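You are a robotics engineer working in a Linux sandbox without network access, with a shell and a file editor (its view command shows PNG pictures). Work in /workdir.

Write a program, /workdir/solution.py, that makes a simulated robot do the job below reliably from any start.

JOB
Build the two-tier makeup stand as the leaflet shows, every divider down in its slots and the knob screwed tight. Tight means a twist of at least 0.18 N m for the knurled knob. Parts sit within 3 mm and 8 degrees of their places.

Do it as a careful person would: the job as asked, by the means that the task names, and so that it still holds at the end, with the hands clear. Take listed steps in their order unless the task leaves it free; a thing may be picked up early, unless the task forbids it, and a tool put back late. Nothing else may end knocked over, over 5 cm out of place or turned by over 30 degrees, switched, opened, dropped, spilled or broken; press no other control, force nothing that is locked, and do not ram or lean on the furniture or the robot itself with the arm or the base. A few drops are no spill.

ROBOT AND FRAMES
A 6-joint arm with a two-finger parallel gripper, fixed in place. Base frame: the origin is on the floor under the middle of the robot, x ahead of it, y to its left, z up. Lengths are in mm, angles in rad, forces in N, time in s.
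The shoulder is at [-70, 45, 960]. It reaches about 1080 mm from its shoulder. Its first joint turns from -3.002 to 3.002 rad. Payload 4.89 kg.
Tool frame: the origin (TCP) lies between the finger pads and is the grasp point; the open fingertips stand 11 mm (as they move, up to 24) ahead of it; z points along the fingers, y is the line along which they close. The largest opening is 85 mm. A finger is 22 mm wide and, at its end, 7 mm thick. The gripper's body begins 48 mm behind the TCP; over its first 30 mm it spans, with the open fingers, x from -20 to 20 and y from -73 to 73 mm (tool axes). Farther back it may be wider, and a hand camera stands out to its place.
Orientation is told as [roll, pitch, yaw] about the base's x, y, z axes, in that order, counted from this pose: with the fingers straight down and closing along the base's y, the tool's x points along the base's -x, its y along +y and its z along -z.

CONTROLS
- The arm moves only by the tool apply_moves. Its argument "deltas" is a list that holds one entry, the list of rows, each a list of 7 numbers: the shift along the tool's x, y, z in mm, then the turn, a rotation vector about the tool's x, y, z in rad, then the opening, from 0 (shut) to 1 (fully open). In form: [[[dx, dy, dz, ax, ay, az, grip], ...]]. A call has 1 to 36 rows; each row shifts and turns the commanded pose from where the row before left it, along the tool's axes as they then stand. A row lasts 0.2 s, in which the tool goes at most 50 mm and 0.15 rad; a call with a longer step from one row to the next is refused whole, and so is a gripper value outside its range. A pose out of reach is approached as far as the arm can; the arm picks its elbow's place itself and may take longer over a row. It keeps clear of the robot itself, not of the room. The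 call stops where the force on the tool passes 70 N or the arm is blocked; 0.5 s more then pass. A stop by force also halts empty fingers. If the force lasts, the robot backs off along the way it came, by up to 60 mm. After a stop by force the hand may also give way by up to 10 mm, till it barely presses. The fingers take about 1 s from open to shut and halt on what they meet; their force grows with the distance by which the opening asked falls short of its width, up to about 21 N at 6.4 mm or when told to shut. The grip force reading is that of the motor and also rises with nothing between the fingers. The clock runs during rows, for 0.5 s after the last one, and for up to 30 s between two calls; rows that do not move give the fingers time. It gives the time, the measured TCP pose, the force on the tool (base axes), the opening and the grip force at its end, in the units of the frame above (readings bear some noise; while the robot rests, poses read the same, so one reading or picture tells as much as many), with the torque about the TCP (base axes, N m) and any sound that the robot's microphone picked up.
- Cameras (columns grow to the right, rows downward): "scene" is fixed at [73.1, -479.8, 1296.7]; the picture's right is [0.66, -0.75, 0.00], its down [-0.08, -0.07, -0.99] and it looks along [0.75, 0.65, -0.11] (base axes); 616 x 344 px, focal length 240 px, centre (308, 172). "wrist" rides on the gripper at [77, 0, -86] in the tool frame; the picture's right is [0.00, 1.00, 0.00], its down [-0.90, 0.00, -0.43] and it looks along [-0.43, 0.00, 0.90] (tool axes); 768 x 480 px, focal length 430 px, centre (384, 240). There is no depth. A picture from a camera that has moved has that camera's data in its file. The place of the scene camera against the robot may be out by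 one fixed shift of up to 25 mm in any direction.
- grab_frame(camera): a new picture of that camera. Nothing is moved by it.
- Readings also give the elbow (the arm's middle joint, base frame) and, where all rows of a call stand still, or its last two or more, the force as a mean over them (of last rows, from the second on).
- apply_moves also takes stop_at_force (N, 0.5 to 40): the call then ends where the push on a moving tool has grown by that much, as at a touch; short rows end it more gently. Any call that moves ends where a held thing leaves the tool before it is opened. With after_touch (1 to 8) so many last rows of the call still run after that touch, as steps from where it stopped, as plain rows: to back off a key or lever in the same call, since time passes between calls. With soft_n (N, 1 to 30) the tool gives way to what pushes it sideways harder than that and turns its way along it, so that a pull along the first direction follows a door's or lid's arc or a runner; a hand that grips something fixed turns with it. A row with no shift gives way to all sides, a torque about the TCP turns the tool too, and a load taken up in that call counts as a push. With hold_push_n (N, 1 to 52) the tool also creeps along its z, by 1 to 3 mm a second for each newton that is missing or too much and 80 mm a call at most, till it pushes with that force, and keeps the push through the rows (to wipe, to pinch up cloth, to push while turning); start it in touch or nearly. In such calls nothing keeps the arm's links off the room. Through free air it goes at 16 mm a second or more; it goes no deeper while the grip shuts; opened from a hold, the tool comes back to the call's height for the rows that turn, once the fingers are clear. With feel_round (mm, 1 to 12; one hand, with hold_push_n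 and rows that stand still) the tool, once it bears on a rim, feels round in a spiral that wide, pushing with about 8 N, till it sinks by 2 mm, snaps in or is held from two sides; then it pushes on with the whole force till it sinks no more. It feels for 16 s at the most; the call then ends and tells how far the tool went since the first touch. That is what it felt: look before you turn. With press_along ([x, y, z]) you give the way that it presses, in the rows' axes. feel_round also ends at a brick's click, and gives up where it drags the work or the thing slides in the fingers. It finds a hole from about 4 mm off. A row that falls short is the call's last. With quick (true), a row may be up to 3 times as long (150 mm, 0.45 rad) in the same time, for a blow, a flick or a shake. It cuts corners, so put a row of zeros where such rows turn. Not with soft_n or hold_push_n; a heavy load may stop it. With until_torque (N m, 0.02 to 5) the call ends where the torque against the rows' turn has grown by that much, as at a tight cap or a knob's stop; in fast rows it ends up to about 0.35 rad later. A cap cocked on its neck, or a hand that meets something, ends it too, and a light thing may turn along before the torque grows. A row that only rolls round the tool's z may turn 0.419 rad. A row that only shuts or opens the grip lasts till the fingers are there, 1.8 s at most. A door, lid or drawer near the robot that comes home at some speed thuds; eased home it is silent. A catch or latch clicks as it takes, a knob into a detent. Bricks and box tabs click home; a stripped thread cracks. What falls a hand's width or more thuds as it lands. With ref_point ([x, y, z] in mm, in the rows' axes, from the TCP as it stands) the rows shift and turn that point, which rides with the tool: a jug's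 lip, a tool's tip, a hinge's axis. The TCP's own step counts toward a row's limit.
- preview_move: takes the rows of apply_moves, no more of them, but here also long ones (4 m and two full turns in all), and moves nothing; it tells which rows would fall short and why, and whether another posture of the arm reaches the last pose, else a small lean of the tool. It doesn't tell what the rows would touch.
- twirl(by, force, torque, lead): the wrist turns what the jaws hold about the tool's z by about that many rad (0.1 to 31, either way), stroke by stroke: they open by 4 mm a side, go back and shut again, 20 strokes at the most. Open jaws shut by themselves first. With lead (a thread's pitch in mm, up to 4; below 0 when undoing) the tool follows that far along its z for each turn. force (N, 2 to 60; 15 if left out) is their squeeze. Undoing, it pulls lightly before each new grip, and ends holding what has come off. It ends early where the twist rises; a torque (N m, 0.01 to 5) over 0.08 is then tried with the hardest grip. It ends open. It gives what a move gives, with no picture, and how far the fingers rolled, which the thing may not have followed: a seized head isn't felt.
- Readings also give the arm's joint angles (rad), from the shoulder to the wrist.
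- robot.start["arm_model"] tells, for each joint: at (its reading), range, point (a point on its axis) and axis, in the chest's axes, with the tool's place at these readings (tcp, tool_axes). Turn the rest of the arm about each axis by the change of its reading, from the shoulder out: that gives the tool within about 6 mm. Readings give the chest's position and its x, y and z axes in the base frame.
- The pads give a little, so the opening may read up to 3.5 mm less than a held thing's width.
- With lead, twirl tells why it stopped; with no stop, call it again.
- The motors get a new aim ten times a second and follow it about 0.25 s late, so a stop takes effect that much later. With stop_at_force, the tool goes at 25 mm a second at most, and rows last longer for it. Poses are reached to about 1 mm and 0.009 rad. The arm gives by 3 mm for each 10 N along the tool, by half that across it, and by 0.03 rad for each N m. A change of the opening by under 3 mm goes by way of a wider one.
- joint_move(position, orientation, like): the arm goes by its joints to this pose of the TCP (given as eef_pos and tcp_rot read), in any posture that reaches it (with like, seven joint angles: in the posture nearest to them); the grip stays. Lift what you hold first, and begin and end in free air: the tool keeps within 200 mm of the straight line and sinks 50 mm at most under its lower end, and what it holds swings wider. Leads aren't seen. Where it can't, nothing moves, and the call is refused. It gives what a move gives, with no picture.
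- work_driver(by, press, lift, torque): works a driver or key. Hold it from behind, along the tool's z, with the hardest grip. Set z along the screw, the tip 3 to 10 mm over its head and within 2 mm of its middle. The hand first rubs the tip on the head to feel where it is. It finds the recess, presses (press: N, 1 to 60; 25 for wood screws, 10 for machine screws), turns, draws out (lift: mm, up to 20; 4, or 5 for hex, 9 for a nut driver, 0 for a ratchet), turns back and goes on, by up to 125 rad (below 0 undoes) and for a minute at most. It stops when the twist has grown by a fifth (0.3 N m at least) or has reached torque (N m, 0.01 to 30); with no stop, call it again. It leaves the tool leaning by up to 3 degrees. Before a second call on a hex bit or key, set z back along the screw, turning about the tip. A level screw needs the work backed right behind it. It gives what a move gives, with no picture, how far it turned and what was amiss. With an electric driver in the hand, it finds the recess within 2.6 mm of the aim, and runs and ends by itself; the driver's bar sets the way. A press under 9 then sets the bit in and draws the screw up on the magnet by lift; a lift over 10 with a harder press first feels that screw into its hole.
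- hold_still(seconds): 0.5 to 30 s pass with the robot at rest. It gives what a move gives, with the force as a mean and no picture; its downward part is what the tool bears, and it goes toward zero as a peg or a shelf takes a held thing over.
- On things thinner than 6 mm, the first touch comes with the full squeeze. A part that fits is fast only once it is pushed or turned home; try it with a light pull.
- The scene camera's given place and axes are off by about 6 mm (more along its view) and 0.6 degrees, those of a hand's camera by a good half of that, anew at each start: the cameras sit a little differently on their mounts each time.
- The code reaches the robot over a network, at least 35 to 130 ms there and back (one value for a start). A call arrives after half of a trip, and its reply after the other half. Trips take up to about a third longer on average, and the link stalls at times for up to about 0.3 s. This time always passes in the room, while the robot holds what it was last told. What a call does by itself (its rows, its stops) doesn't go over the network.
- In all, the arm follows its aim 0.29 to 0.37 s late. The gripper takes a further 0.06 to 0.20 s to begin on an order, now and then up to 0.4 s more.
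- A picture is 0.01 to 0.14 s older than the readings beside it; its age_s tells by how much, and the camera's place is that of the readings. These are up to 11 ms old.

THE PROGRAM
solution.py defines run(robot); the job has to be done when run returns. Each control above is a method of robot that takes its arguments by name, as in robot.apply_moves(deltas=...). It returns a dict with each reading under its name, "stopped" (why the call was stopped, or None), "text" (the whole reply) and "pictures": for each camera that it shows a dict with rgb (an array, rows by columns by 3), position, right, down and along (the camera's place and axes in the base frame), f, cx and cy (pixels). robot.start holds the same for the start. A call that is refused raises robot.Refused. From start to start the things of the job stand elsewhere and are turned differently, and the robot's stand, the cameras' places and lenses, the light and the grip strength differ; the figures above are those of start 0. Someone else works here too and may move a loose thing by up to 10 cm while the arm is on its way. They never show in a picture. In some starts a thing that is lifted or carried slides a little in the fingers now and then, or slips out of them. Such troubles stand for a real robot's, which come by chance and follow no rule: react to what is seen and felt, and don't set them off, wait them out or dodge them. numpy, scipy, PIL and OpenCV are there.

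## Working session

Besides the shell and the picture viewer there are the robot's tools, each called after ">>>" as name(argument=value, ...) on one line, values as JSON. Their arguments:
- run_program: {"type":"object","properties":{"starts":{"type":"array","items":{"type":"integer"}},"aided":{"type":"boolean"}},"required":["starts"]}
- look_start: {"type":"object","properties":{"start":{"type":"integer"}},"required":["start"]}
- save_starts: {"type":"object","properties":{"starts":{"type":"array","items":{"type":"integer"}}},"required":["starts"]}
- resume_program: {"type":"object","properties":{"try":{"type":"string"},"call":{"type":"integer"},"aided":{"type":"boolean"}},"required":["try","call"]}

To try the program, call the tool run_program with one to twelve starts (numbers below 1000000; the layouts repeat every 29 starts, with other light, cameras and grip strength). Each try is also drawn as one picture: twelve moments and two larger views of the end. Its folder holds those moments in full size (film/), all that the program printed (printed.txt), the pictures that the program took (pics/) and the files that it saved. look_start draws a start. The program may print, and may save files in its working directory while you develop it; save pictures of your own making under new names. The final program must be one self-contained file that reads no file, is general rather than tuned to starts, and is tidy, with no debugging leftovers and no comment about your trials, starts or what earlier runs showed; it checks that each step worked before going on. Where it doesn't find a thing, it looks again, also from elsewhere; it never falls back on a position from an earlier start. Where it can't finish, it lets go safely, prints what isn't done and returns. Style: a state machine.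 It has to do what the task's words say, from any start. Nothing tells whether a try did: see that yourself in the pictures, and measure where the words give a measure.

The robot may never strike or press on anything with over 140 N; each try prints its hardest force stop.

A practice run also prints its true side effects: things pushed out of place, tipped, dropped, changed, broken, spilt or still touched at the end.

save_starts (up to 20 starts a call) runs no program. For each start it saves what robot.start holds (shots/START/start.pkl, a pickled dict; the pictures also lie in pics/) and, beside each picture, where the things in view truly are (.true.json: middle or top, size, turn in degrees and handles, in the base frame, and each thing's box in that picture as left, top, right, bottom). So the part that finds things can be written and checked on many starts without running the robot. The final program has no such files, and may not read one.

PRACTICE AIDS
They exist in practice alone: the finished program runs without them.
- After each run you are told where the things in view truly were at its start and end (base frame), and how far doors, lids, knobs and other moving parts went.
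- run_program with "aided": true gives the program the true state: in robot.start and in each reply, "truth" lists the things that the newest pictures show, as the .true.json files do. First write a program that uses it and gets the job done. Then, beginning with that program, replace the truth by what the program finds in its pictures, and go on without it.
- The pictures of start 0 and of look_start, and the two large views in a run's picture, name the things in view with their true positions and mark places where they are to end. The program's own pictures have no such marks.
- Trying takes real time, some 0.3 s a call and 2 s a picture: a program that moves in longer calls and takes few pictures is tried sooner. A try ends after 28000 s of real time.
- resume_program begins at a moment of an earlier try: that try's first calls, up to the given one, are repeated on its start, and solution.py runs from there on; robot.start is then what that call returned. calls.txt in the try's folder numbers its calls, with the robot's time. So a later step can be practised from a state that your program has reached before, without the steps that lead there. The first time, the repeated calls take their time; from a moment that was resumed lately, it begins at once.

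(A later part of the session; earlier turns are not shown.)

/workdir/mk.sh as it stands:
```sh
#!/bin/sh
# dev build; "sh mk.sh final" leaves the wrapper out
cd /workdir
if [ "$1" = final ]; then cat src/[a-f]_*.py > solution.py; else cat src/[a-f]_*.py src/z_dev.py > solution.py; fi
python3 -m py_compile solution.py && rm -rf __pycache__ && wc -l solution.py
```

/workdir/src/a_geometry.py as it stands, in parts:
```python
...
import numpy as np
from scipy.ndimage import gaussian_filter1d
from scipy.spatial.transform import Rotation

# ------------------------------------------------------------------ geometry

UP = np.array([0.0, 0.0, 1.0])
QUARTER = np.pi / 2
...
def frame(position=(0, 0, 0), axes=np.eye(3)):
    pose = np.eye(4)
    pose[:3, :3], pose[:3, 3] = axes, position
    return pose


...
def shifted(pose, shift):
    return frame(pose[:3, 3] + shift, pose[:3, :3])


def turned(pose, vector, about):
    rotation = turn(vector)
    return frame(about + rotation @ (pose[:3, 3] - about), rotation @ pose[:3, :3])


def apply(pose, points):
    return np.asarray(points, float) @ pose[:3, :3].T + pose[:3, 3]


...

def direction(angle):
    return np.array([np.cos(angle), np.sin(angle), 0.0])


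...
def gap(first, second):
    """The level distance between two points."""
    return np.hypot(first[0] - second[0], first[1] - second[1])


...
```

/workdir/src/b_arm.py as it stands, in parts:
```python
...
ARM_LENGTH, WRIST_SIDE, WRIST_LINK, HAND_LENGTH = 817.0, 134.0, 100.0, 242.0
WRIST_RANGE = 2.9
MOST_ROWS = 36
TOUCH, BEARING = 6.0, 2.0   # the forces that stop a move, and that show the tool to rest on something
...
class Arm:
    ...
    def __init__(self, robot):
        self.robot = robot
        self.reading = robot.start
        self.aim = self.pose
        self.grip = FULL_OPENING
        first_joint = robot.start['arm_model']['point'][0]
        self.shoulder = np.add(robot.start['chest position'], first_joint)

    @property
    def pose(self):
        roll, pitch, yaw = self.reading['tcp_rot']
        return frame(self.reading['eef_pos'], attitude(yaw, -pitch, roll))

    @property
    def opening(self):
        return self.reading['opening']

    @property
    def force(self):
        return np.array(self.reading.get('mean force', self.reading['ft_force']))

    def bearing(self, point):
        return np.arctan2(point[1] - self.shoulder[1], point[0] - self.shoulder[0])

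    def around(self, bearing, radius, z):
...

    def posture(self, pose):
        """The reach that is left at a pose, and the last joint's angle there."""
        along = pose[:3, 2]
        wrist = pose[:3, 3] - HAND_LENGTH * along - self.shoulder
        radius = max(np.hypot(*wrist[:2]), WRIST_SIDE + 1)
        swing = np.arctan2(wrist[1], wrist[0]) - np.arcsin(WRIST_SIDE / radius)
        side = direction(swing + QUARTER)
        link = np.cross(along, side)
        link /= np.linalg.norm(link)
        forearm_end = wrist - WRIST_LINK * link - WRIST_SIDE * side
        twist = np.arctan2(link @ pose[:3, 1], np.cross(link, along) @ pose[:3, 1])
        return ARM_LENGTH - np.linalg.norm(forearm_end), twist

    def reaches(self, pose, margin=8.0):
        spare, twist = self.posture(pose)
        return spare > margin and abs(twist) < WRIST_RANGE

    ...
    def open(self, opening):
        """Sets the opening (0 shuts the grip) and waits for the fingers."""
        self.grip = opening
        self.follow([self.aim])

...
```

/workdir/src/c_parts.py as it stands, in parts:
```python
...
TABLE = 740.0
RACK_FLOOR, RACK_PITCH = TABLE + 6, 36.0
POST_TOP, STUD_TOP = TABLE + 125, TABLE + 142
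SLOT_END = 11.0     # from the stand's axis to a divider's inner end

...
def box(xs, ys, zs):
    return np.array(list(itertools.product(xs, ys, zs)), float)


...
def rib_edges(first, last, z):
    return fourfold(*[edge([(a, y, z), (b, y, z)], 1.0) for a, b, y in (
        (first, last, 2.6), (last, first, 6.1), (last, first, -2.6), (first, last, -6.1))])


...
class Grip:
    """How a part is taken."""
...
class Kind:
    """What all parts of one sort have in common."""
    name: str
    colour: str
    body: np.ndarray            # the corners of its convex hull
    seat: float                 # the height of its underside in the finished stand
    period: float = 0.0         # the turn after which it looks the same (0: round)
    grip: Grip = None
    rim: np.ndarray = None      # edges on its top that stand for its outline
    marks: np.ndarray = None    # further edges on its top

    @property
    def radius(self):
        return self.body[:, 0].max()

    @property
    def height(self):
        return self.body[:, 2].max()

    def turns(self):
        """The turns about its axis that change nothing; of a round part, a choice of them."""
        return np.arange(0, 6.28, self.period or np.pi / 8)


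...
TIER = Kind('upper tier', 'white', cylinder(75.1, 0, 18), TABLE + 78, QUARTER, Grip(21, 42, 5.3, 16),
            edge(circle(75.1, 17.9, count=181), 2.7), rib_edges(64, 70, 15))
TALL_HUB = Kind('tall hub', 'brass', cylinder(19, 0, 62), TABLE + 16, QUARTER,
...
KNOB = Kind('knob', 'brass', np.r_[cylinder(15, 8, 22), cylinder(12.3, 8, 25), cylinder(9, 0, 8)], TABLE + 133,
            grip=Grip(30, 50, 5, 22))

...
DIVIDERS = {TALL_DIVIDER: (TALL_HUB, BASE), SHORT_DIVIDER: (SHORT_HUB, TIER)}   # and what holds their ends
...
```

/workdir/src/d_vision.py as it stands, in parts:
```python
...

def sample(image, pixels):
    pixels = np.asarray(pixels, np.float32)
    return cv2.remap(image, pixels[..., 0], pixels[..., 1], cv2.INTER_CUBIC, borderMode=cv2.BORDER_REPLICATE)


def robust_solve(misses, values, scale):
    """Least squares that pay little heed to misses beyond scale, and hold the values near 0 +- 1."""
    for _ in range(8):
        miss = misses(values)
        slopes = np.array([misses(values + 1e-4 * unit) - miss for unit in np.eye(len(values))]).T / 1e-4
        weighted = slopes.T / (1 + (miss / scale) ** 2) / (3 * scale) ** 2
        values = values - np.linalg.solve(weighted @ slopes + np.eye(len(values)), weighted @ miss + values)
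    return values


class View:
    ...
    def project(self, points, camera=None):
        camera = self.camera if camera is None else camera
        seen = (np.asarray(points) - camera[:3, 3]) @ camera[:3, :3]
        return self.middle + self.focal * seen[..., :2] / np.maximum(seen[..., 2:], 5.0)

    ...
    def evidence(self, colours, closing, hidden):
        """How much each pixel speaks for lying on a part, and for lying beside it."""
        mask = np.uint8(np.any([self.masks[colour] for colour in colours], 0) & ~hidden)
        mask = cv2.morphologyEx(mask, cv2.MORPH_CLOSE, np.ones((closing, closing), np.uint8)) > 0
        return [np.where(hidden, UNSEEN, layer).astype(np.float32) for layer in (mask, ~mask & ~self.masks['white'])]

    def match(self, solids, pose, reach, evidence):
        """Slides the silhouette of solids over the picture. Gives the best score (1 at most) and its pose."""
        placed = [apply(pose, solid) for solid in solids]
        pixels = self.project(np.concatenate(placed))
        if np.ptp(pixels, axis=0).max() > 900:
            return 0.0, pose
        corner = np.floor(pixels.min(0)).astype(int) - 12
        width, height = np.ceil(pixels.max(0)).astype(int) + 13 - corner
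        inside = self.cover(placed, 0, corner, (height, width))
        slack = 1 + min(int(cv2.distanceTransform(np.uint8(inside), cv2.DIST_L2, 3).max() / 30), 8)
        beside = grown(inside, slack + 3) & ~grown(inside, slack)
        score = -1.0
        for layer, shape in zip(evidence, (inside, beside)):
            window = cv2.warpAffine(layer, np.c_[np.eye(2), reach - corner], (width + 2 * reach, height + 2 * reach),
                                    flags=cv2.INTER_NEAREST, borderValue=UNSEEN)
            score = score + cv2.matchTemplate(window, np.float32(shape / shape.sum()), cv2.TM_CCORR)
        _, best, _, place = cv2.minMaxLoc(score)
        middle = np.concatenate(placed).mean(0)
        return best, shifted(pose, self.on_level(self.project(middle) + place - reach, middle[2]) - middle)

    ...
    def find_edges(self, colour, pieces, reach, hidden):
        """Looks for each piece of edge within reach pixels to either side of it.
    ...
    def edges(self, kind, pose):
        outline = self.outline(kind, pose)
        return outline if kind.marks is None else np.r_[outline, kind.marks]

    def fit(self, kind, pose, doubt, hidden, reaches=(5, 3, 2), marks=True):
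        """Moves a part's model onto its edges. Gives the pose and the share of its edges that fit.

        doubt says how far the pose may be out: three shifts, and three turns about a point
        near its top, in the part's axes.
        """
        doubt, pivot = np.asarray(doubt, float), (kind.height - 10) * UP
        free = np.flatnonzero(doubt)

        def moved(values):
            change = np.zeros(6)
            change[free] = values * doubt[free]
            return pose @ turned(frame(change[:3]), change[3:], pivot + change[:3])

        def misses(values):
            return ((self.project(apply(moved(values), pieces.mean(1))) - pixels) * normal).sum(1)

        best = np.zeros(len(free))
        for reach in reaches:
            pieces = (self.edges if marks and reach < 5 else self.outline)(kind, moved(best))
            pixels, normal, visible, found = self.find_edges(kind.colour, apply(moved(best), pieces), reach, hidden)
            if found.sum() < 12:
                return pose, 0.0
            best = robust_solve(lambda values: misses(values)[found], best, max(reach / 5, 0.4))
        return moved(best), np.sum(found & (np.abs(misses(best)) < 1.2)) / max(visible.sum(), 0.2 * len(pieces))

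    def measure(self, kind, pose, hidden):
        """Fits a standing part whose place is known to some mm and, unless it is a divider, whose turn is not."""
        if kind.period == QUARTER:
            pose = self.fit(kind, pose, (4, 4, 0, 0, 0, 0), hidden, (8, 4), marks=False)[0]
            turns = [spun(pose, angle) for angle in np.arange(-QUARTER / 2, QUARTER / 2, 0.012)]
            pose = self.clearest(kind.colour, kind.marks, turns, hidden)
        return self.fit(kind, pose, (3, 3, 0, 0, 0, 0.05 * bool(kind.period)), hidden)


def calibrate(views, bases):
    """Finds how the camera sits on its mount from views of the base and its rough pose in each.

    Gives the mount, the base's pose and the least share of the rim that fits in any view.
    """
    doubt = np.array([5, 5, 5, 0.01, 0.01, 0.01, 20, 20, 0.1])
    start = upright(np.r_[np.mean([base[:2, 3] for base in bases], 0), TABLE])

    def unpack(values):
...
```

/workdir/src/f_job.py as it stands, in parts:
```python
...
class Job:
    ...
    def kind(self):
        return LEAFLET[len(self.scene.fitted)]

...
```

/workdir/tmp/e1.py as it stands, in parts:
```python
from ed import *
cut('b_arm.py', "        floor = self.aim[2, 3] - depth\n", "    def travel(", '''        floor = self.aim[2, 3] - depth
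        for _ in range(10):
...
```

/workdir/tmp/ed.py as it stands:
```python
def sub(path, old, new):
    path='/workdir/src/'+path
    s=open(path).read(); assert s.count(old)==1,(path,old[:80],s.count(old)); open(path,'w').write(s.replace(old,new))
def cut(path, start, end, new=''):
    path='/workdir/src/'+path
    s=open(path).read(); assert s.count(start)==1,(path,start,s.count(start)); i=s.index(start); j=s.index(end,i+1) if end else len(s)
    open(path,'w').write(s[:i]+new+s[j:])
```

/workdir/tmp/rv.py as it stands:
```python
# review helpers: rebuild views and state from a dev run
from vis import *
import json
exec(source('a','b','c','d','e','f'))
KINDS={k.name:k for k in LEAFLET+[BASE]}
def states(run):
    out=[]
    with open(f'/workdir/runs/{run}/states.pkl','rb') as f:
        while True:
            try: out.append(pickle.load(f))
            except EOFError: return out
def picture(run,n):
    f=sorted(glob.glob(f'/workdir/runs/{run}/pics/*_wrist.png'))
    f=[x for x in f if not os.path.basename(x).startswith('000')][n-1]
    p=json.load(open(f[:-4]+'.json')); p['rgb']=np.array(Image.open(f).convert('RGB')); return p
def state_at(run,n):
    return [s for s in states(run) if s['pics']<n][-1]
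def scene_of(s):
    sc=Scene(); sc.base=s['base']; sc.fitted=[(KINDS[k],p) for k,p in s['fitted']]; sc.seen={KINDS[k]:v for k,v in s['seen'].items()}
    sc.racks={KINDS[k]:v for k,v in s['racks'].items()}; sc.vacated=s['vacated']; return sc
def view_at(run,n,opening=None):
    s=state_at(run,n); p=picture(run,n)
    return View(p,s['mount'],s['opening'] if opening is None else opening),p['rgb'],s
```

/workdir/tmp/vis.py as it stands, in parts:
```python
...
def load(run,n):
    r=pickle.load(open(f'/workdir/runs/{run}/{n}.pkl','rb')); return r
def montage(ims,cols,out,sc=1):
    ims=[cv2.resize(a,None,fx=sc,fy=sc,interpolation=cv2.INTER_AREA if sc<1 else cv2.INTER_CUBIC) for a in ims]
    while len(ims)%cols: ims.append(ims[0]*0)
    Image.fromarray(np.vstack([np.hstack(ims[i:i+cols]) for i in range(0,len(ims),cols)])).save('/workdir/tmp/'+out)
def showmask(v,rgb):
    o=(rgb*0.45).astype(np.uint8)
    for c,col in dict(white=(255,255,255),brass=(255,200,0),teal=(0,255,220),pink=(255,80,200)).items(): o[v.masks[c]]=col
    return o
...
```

```bash
cd /workdir && python3 tmp/sm.py 19; for s in 0 15 32; do echo == $s; grep -B5 -A1 "DROPPED" runs/019_start$s/log.txt | cut -c1-150 ; done; echo == 22; grep -A22 "INSERT short div" runs/019_start22/log.txt | cut -c1-170
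```

```text
019_start0 DROPPED(tall hub #34 p15 z901.5) LOCATE(tall hub #34 p15) 167.6 GAVE UP no tall hub is to be seen standing on the table 167.6 END real 265 cpu 32 pics 41
019_start4 DONE 897.9 END real 1896 cpu 36 pics 120
019_start5 DROPPED(short divider #386 p112 z796.2) LOCATE(short divider #386 p112) LOCATE(short divider #394 p115) DONE 984.2 END real 2032 cpu 61 pics 137
019_start6 CALIBRAT(tall hub #10 p5) SURVEY(tall hub #14 p7) CALIBRAT(tall hub #24 p12) DONE 922.6 END real 1916 cpu 42 pics 117
019_start9 CALIBRAT(tall hub #22 p11) BRING_NE(knob #418 p118) LOCATE(knob #424 p118) CARRY(knob #435 p122) DONE 947.6 END real 1983 cpu 44 pics 125
019_start12 66.9    #34 heard: thud DROPPED(tall hub #34 p15 z902.7) LOCATE(tall hub #34 p15) CARRY(tall hub #47 p20) DONE 892.0 END real 1991 cpu 44 pics 122
019_start15 63.0    #32 heard: thud DROPPED(tall hub #32 p14 z901.6) LOCATE(tall hub #32 p14) 154.2 GAVE UP no tall hub is to be seen standing on the table 154.2 END real 230 cpu 26 pics 38
019_start22 LOCATE(tall hub #25 p12) 669.9 GAVE UP no short divider is to be seen standing on the table 669.9 END real 1076 cpu 58 pics 124
019_start24 WITHDRAW(top disc #412 p114 z879.2) DONE 926.0 END real 1974 cpu 41 pics 127
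019_start30 BRING_NE(knob #412 p115) LOCATE(knob #417 p115) CARRY(knob #428 p119) DONE 913.7 END real 1919 cpu 37 pics 122
019_start32 DROPPED(tall divider #67 p23 z807.6) LOCATE(tall divider #67 p23) 458.9    #270 heard: thud DROPPED(short divider #270 p77 z902.8) 651.8 GAVE UP no short divider is to be seen standing on the table 651.8 END real 1083 cpu 63 pics 124
019_start49 WITHDRAW(upper tier #237 p73 z858.2) FIND_STA(upper tier #238 p73) WITHDRAW(upper tier #252 p78 z862.1) FIND_STA(upper tier #253 p78) DONE 1023.7 END real 2107 cpu 53 pics 140
== 0
  63.6    held [ 0.38 -0.37  0.45] [ 0.    0.01 -0.  ]
  63.6 #32 p15 LIFT tall hub w37.3 under 739.7 F [-0.32  0.11 -0.08]
  65.6 #33 p15 CARRY tall hub w37.3 under 774.7 F [-0.8  0.9 -1.3]
  68.0    #34 stop [624.3, 596.0, 967.9] [-1.1, 0.3, 0.7] stopped in row 9: the held thing left the tool; the commande
  68.0 #34 p15 ALIGN tall hub w0.0 under 901.5 F [-1.1  0.3  0.7]
  68.0 #34 p15 DROPPED tall hub w0.0 under 901.5 F [-1.1  0.3  0.7]
  68.0 #34 p15 LOCATE tall hub w0.0  F [-1.1  0.3  0.7]
== 15
  58.1 #30 p14 LIFT tall hub w37.1 under 739.5 F [ 0.03 -0.31  0.16]
  60.2 #31 p14 CARRY tall hub w37.1 under 774.5 F [ 0.8  0.2 -0.9]
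  63.0    #32 stop [424.9, 579.0, 968.4] [1.2, 0.8, -0.9] stopped in row 11: the held thing left the tool; the command
  63.0    #32 heard: thud
  63.0 #32 p14 ALIGN tall hub w0.2 under 901.6 F [ 1.2  0.8 -0.9]
  63.0 #32 p14 DROPPED tall hub w0.2 under 901.6 F [ 1.2  0.8 -0.9]
  63.0 #32 p14 LOCATE tall hub w0.2  F [ 1.2  0.8 -0.9]
== 32
 107.4       p21 fit tall divider [264.5 712.6 746.0 y74.7] share 0.75 d [-0.29 -0.34  0.  ] 0.2 err(0.5 0.6 -0.0 y-0.3 t0)
 111.3       p22 fit tall divider [264.5 712.4 746.0 y74.7] share 0.76 d [-0.02 -0.13  0.  ] -0.0 err(0.5 0.4 -0.0 y-0.3 t0)
 114.2    held [ 0.53 -0.06 -0.75] [ 0.   -0.01 -0.  ]
 114.2 #66 p23 LIFT tall divider w3.8 under 746.4 F [0.03 0.33 0.09]
 117.1    #67 stop [264.3, 713.3, 870.2] [0.1, -0.1, 0.0] stopped in row 9: the held thing left the tool; the commande
 117.1 #67 p23 DROPPED tall divider w0.2 under 807.6 F [ 0.1 -0.1  0. ]
 117.1 #67 p23 LOCATE tall divider w0.2  F [ 0.1 -0.1  0. ]
--
 452.3 #268 p77 LIFT short divider w4.1 under 745.6 F [-0.14  0.11 -0.3 ]
 454.7 #269 p77 CARRY short divider w4.1 under 795.6 F [-0.8  0.6 -0.7]
 458.9    #270 stop [524.5, 685.1, 945.8] [0.2, -0.6, 0.3] stopped in row 17: the held thing left the tool; the command
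 458.9    #270 heard: thud
 458.9 #270 p77 ALIGN short divider w0.1 under 902.8 F [ 0.2 -0.6  0.3]
 458.9 #270 p77 DROPPED short divider w0.1 under 902.8 F [ 0.2 -0.6  0.3]
 458.9 #270 p77 INSPECT short divider w0.1  F [ 0.2 -0.6  0.3]
== 22
 456.2 #264 p78 INSERT short divider w4.1 under 873.9 F [-0.3 -0.1 -0.6]
 466.6       feel 7.5 True aim z 902.4 [-0.49 -1.14  0.23] [-0.03, 0.0, 0.0]
 473.5    #273 stop [468.2, 658.6, 865.3] [0.7, 0.7, 0.3] stopped in row 18: the force on the tool changed by as much 
 475.0       feel 4.5 False aim z 863.8 [-0.03  0.06  2.63] [0.02, 0.04, 0.02]
 475.0 #274 p78 RELEASE short divider w4.1 under 820.9 F [-0.03  0.06  2.63]
 479.1 #277 p78 INSPECT short divider w16.3  F [-0.2  0.3  0.7]
 483.5       p79 fit upper tier [427.2 673.5 818.0 y-21.2] share 0.96 d [0.   0.22 0.  ] 0.0 err(0.2 -0.5 0.0 y-0.2 t0)
 483.5       p79 fit short divider [466.3 658.5 824.7 y-21.5] share 0.90 d [ 0.61 -0.36  2.68] 0.0 err(-1.8 -0.5 2.7 y0.5 t0)
 486.1       p80 fit upper tier [427.0 673.6 818.0 y-21.1] share 0.90 d [-0.24  0.04  0.  ] 0.1 err(-0.0 -0.4 0.0 y-0.1 t0)
 486.1       p80 fit short divider [466.2 658.7 824.4 y-21.4] share 0.75 d [ 0.72 -0.22  2.44] 0.0 err(-2.0 -0.2 2.4 y0.6 t0)
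 488.8       p81 fit upper tier [427.3 673.3 818.0 y-21.2] share 0.97 d [ 0.28 -0.28  0.  ] -0.1 err(0.3 -0.7 -0.0 y-0.2 t0)
 488.8       p81 fit short divider [466.7 658.1 825.1 y-21.5] share 0.89 d [ 1.05 -0.49  3.13] 0.0 err(-1.5 -0.8 3.1 y0.5 t0)
 491.2       p82 fit upper tier [427.3 673.5 818.0 y-21.2] share 0.99 d [0.1  0.22 0.  ] -0.1 err(0.3 -0.5 -0.0 y-0.2 t0)
 491.2       p82 fit short divider [466.5 658.4 824.4 y-21.6] share 0.89 d [ 0.74 -0.35  2.4 ] 0.0 err(-1.6 -0.6 2.4 y0.4 t0)
 491.2 #285 p82 LOCATE short divider w84.8  F [ 0.3  0.8 -0.9]
 494.1       p83 see short divider [('0.70', '[680.0 531.5 746.0 y71.4]', 'err(0.0 -0.5 -0.0 y-0.6 t0)')]
 494.1       p83 fit short divider [680.9 531.6 746.0 y72.3] share 0.73 d [0.82 0.07 0.  ] 0.9 err(0.9 -0.4 -0.0 y0.3 t0)
 494.1       p83 fit short divider [646.7 543.0 746.0 y72.3] share 0.71 d [0.75 0.02 0.  ] 0.8 err(0.7 0.0 -0.0 y0.3 t0)
 494.1       p83 fit short divider [612.5 554.6 746.0 y72.2] share 0.94 d [0.68 0.15 0.  ] 0.8 err(0.5 0.6 -0.0 y0.2 t0)
 494.1       p83 fit short divider [576.8 565.9 746.0 y71.7] share 0.16 d [-0.87 -0.01  0.  ] 0.2 err(-35.2 11.9 -0.0 y-0.3 t0)
 496.1       p84 see short divider [('0.55', '[680.1 531.5 746.0 y71.4]', 'err(0.1 -0.5 -0.0 y-0.6 t0)')]
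 496.1       p84 fit short divider [679.3 531.5 746.0 y71.0] share 0.68 d [-0.89  0.01  0.  ] -0.4 err(-0.7 -0.5 -0.0 y-1.0 t0)
 496.1       p84 fit short divider [644.8 542.5 746.0 y71.1] share 0.68 d [-1.27 -0.46  0.  ] -0.2 err(-1.2 -0.5 -0.0 y-0.9 t0)
```

```bash
cd /workdir/tmp && cat > v21.py <<'E'
from rv import *
ims=[]
for run,n in (('019_start0',16),('019_start15',15),('019_start32',78)):
    v,rgb,s=view_at(run,n,85.3)
    ims+=[rgb,showmask(v,rgb)]
montage(ims,2,'m.png',0.8)
E
python3 v21.py; cd ..; grep -B16 "INSERT short div" runs/019_start22/log.txt | cut -c1-170 | head -20
```

```text
 433.6       p73 fit short divider [681.4 531.3 746.0 y72.3] share 0.70 d [ 0.68 -0.18  0.  ] 0.1 err(1.4 -0.7 -0.0 y0.3 t0)
 433.6       p73 fit short divider [647.1 542.6 746.0 y72.3] share 0.72 d [0.64 0.17 0.  ] 0.1 err(1.1 -0.4 -0.0 y0.3 t0)
 433.6       p73 fit short divider [612.9 554.3 746.0 y72.2] share 0.71 d [0.75 0.82 0.  ] 0.0 err(0.9 0.3 -0.0 y0.2 t0)
 433.6       p73 fit short divider [577.8 565.3 746.0 y72.3] share 0.95 d [-0.06  0.82  0.  ] 0.1 err(-0.2 0.3 -0.0 y0.3 t0)
 433.6 #250 p73 CHOOSE_GRIP short divider w85.2  F [-0.7 -0.3 -0.8]
 433.6    grip lean -0.00 slot 0
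 433.6 #250 p73 GRASP short divider w85.2  F [-0.7 -0.3 -0.8]
 438.4       p74 fit short divider [577.7 565.3 746.0 y71.4] share 0.77 d [-0.16  0.    0.  ] -0.9 err(-0.3 0.3 -0.0 y-0.6 t0)
 442.6       p75 fit short divider [577.6 565.0 746.0 y71.8] share 0.85 d [-0.05 -0.25  0.  ] 0.4 err(-0.4 0.0 -0.0 y-0.2 t0)
 445.6    held [0.2  0.15 0.51] [-0. -0.  0.]
 445.6 #258 p76 LIFT short divider w4.1 under 745.7 F [-0.15  0.07 -0.19]
 448.2 #259 p76 CARRY short divider w4.1 under 795.7 F [-0.5  0.1 -0.7]
 452.9 #260 p76 ALIGN short divider w4.1 under 902.0 F [-0.5 -0.5  0. ]
 452.9       p77 held err(-0.2 0.2 0.2 y0.2 t0) tool-aim [-2.17  0.2  -0.78] [-1.86 -1.39  2.46]
 452.9       p77 fit upper tier [427.2 673.3 818.0 y-21.2] share 0.96 d [0.1  0.03 0.  ] 0.1 err(0.2 -0.7 0.0 y-0.2 t0)
 456.2       p78 held err(-0.5 -0.2 -0.2 y0.3 t0) tool-aim [ 0.46 -0.3  -0.17] [-2.04 -1.52  2.53]
 456.2 #264 p78 INSERT short divider w4.1 under 873.9 F [-0.3 -0.1 -0.6]
```

View /workdir/tmp/m.png

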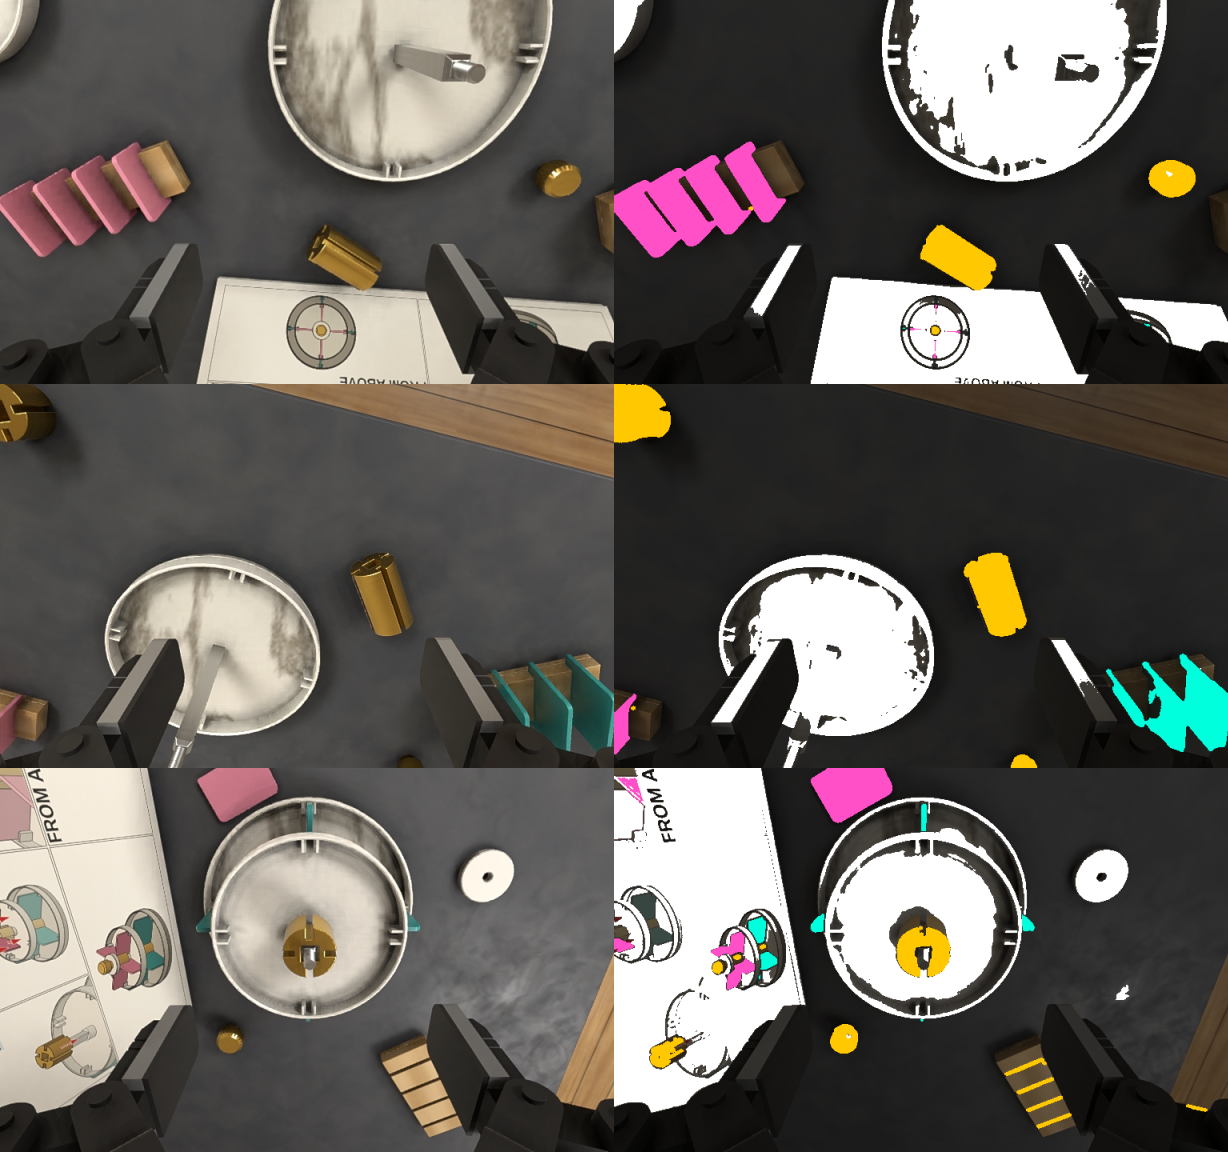

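```bash
cd /workdir && cp -r src tmp/src_019 && python3 - <<'E'
import json,glob
print(json.load(open(glob.glob('/workdir/shots/3/**/*wrist*.true.json',recursive=True)[0]))['things'][:2])
E
cd tmp && cat > e2.py <<'E'
from ed import *
# ---- geometry
sub('a_geometry.py', "from scipy.ndimage import gaussian_filter1d\n", "from scipy.ndimage import gaussian_filter1d\nfrom scipy.optimize import minimize\nfrom scipy.spatial import cKDTree\n")
sub('a_geometry.py', "def direction(angle):", "def unit(vector):\n    return vector / np.linalg.norm(vector)\n\n\ndef direction(angle):")
s=open('/workdir/src/a_geometry.py').read().rstrip()+'\n'; open('/workdir/src/a_geometry.py','w').write(s)
# ---- arm
cut('b_arm.py', "    def posture(self, pose):", "    def reaches(", '''    def wrist_joints(self, pose):
        """Where the wrist's three joints are at a pose, from the hand to the forearm."""
        along = pose[:3, 2]
        wrist = pose[:3, 3] - HAND_LENGTH * along
        radius = max(gap(wrist, self.shoulder), WRIST_SIDE + 1)
        side = direction(self.bearing(wrist) - np.arcsin(WRIST_SIDE / radius) + QUARTER)
        return np.cumsum([wrist, -WRIST_LINK * unit(np.cross(along, side)), -WRIST_SIDE * side], 0)

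    def posture(self, pose):
        """The reach that is left at a pose, and the last joint's angle there."""
        wrist, middle, forearm_end = self.wrist_joints(pose)
        link = wrist - middle
        twist = np.arctan2(link @ pose[:3, 1], np.cross(link, pose[:3, 2]) @ pose[:3, 1])
        return ARM_LENGTH - np.linalg.norm(forearm_end - self.shoulder), twist

''')
sub('b_arm.py', "WRIST_RANGE = 2.9\n", "WRIST_RADIUS = 62.0\nWRIST_RANGE = 2.9\n")
# ---- parts
sub('c_parts.py', '''    marks: np.ndarray = None    # further edges on its top
''', '''    marks: np.ndarray = None    # further edges on its top
    reversible: bool = True     # whether it is the same upside down
''')
sub('c_parts.py', '''    def turns(self):
''', '''    @property
    def middle(self):
        return self.height / 2 * UP

    def heights(self, pose):
        return apply(pose, self.body)[:, 2]

    def turns(self):
''')
sub('c_parts.py', "rib_edges(64, 70, 15))", "rib_edges(64, 70, 15), reversible=False)")
sub('c_parts.py', "grip=Grip(30, 50, 5, 22))", "grip=Grip(30, 50, 5, 22), reversible=False)")
sub('c_parts.py', "RACK_FLOOR, RACK_PITCH = TABLE + 6, 36.0\n", "RACK_FLOOR, RACK_PITCH = TABLE + 6, 36.0\nFLOORS = np.array([TABLE, RACK_FLOOR, TABLE + 16, TABLE + 82])  # on which a part may lie; the last two in the trays\n")
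# ---- vision
sub('d_vision.py', "for unit in np.eye(len(values))", "for step in np.eye(len(values))")
sub('d_vision.py', "1e-4 * unit", "1e-4 * step")
sub('d_vision.py', "def sample(image", '''def closed(mask, size):
    return cv2.morphologyEx(np.uint8(mask), cv2.MORPH_CLOSE, np.ones((size, size), np.uint8)) > 0


def depth_in(mask):
    """How far each pixel lies inside a mask."""
    return cv2.distanceTransform(np.uint8(mask), cv2.DIST_L2, 3)


def largest_patch(mask):
    count, labels, stats, _ = cv2.connectedComponentsWithStats(np.uint8(mask))
    return labels == 1 + stats[1:, cv2.CC_STAT_AREA].argmax() if count > 1 else mask


def sample(image''')
sub('d_vision.py', '''        mask = np.uint8(np.any([self.masks[colour] for colour in colours], 0) & ~hidden)
        mask = cv2.morphologyEx(mask, cv2.MORPH_CLOSE, np.ones((closing, closing), np.uint8)) > 0
''', '''        mask = closed(np.any([self.masks[colour] for colour in colours], 0) & ~hidden, closing)
''')
sub('d_vision.py', "cv2.distanceTransform(np.uint8(inside), cv2.DIST_L2, 3).max()", "depth_in(inside).max()")
cut('d_vision.py', "    def fit(self, kind, pose, doubt", "    def measure(", '''    def fit(self, kind, pose, doubt, hidden, reaches=(5, 3, 2), marks=True):
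        return fit_edges([(self, hidden)], kind, pose, doubt, reaches, marks)

''')
sub('d_vision.py', "def calibrate(views, bases):", '''def fit_edges(sights, kind, pose, doubt, reaches=(5, 3, 2), marks=True):
    """Moves a part's model onto its edges. Gives the pose and the share of its edges that fit.

    A sight is a view and its hidden pixels. doubt says how far the pose may be out: three
    shifts, and three turns about a point near the part's top, in the part's axes.
    """
    doubt, pivot = np.asarray(doubt, float), (kind.height - 10) * UP
    free = np.flatnonzero(doubt)

    def moved(values):
        change = np.zeros(6)
        change[free] = values * doubt[free]
        return pose @ turned(frame(change[:3]), change[3:], pivot + change[:3])

    def misses(values):
        trial = moved(values)
        return np.concatenate([((view.project(apply(trial, points)) - pixels) * normal).sum(1)
                               for view, points, pixels, normal in matches])

    best = np.zeros(len(free))
    for reach in reaches:
        matches, expected = [], 0
        for view, hidden in sights:
            pieces = (view.edges if marks and reach < 5 else view.outline)(kind, moved(best))
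            pixels, normal, visible, found = view.find_edges(kind.colour, apply(moved(best), pieces), reach, hidden)
            matches.append((view, pieces.mean(1)[found], pixels[found], normal[found]))
            expected += max(visible.sum(), 0.2 * len(pieces))
        if len(misses(best)) < 12:
            return pose, 0.0
        best = robust_solve(misses, best, max(reach / 5, 0.4))
    return moved(best), np.sum(np.abs(misses(best)) < 1.2) / expected


def fit_silhouettes(views, evidence, kind, place):
    """Finds a part that lies anyhow near a place. Gives its pose and the mean evidence on it (1 at most).

    evidence tells for each view how much its pixels speak for (above 0) or against showing the part.
    """
    halves = [cv2.resize(layer, None, fx=0.5, fy=0.5, interpolation=cv2.INTER_AREA) for layer in evidence]

    def covered(pose):
        corners, values = apply(pose, kind.body), []
        for view, half in zip(views, halves):
            hull = cv2.convexHull(np.int32(np.clip(8 * view.project(corners) - 4, -30000, 30000)))
            values.append(half[cv2.fillConvexPoly(np.zeros(half.shape, np.uint8), hull, 1, shift=4).view(bool)])
        return np.concatenate(values)

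    def cost(pose):
        lowest = kind.heights(pose).min()
        hovering = min(np.abs(FLOORS[FLOORS != RACK_FLOOR] - lowest).min(), 3.0)
        return -covered(pose).sum() * (1 - 0.015 * hovering)

    def on_table(pose):
        return shifted(pose, max(TABLE - kind.heights(pose).min(), 0) * UP)

    def improved(pose, scale, trials):
        def moved(values):
            return on_table(shifted(turned(pose, 0.035 * values[3:], apply(pose, kind.middle)), values[:3]))
        options = {'initial_simplex': scale * np.r_[np.zeros((1, 6)), np.eye(6)], 'maxfev': trials}
        return moved(minimize(lambda values: cost(moved(values)), np.zeros(6), method='Nelder-Mead', options=options).x)

    steps = np.arange(-60, 61, 4.0)
    points = (place * [1, 1, 0] + box(steps, steps, TABLE + 64 + steps)).reshape(len(steps), -1, 3)
    votes = sum(sample(cv2.GaussianBlur(np.maximum(half, 0), (0, 0), kind.radius / 2), view.project(points) / 2)
                for view, half in zip(views, halves))
    middle = points.reshape(-1, 3)[votes.argmax()]
    angles = box(np.arange(0, 3.1, np.pi / 6) if kind in DIVIDERS else [0], np.arange(0, 3.2, np.pi / 6),
                 np.arange(0, 6.2, np.pi / 8))
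    poses = [on_table(frame(middle - axes @ kind.middle, axes))
             for axes in Rotation.from_euler('zyz', angles).as_matrix()]
    poses = sorted(poses, key=cost)[:len(poses) // 3:len(poses) // 100]
    for count, scale, trials in ((30, 8.0, 50), (8, 4.0, 150), (3, 2.0, 250)):
        poses = sorted([improved(pose, scale, trials) for pose in poses[:count]], key=cost)
    values = covered(poses[0])
    return poses[0], values.sum() / max(np.abs(values).sum(), 0.3 * len(values), 1.0)


def calibrate(views, bases):''')
E
python3 e2.py
```

```text
[{'name': 'stand base', 'centre': [496.0, 658.0, 811.0], 'size': [196.0, 196.0, 142.0], 'yaw': 44.0, 'tilt': 0, 'foot_top_z': [740.0, 882.0], 'box': [485, 96, 696, 290]}, {'name': 'tall hub', 'centre': [520.0, 474.0, 771.0], 'size': [38.0, 38.0, 62.0], 'yaw': -51.0, 'tilt': 0, 'foot_top_z': [740.0, 802.0], 'box': [380, 200, 421, 261]}]
```

```bash
cd /workdir && diff -q src tmp/src_019; grep -n "def fit_silhouettes\|def fit_edges\|def wrist_joints\|reversible\|^FLOORS" src/*.py; sh mk.sh
```

```text
Files src/a_geometry.py and tmp/src_019/a_geometry.py differ
Files src/b_arm.py and tmp/src_019/b_arm.py differ
Files src/c_parts.py and tmp/src_019/c_parts.py differ
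Files src/d_vision.py and tmp/src_019/d_vision.py differ
src/b_arm.py:51:    def wrist_joints(self, pose):
src/c_parts.py:8:FLOORS = np.array([TABLE, RACK_FLOOR, TABLE + 16, TABLE + 82])  # on which a part may lie; the last two in the trays
src/c_parts.py:79:    reversible: bool = True     # whether it is the same upside down
src/c_parts.py:104:            edge(circle(75.1, 17.9, count=181), 2.7), rib_edges(64, 70, 15), reversible=False)
src/c_parts.py:114:            grip=Grip(30, 50, 5, 22), reversible=False)
src/d_vision.py:226:def fit_edges(sights, kind, pose, doubt, reaches=(5, 3, 2), marks=True):
src/d_vision.py:259:def fit_silhouettes(views, evidence, kind, place):
1508 solution.py
```

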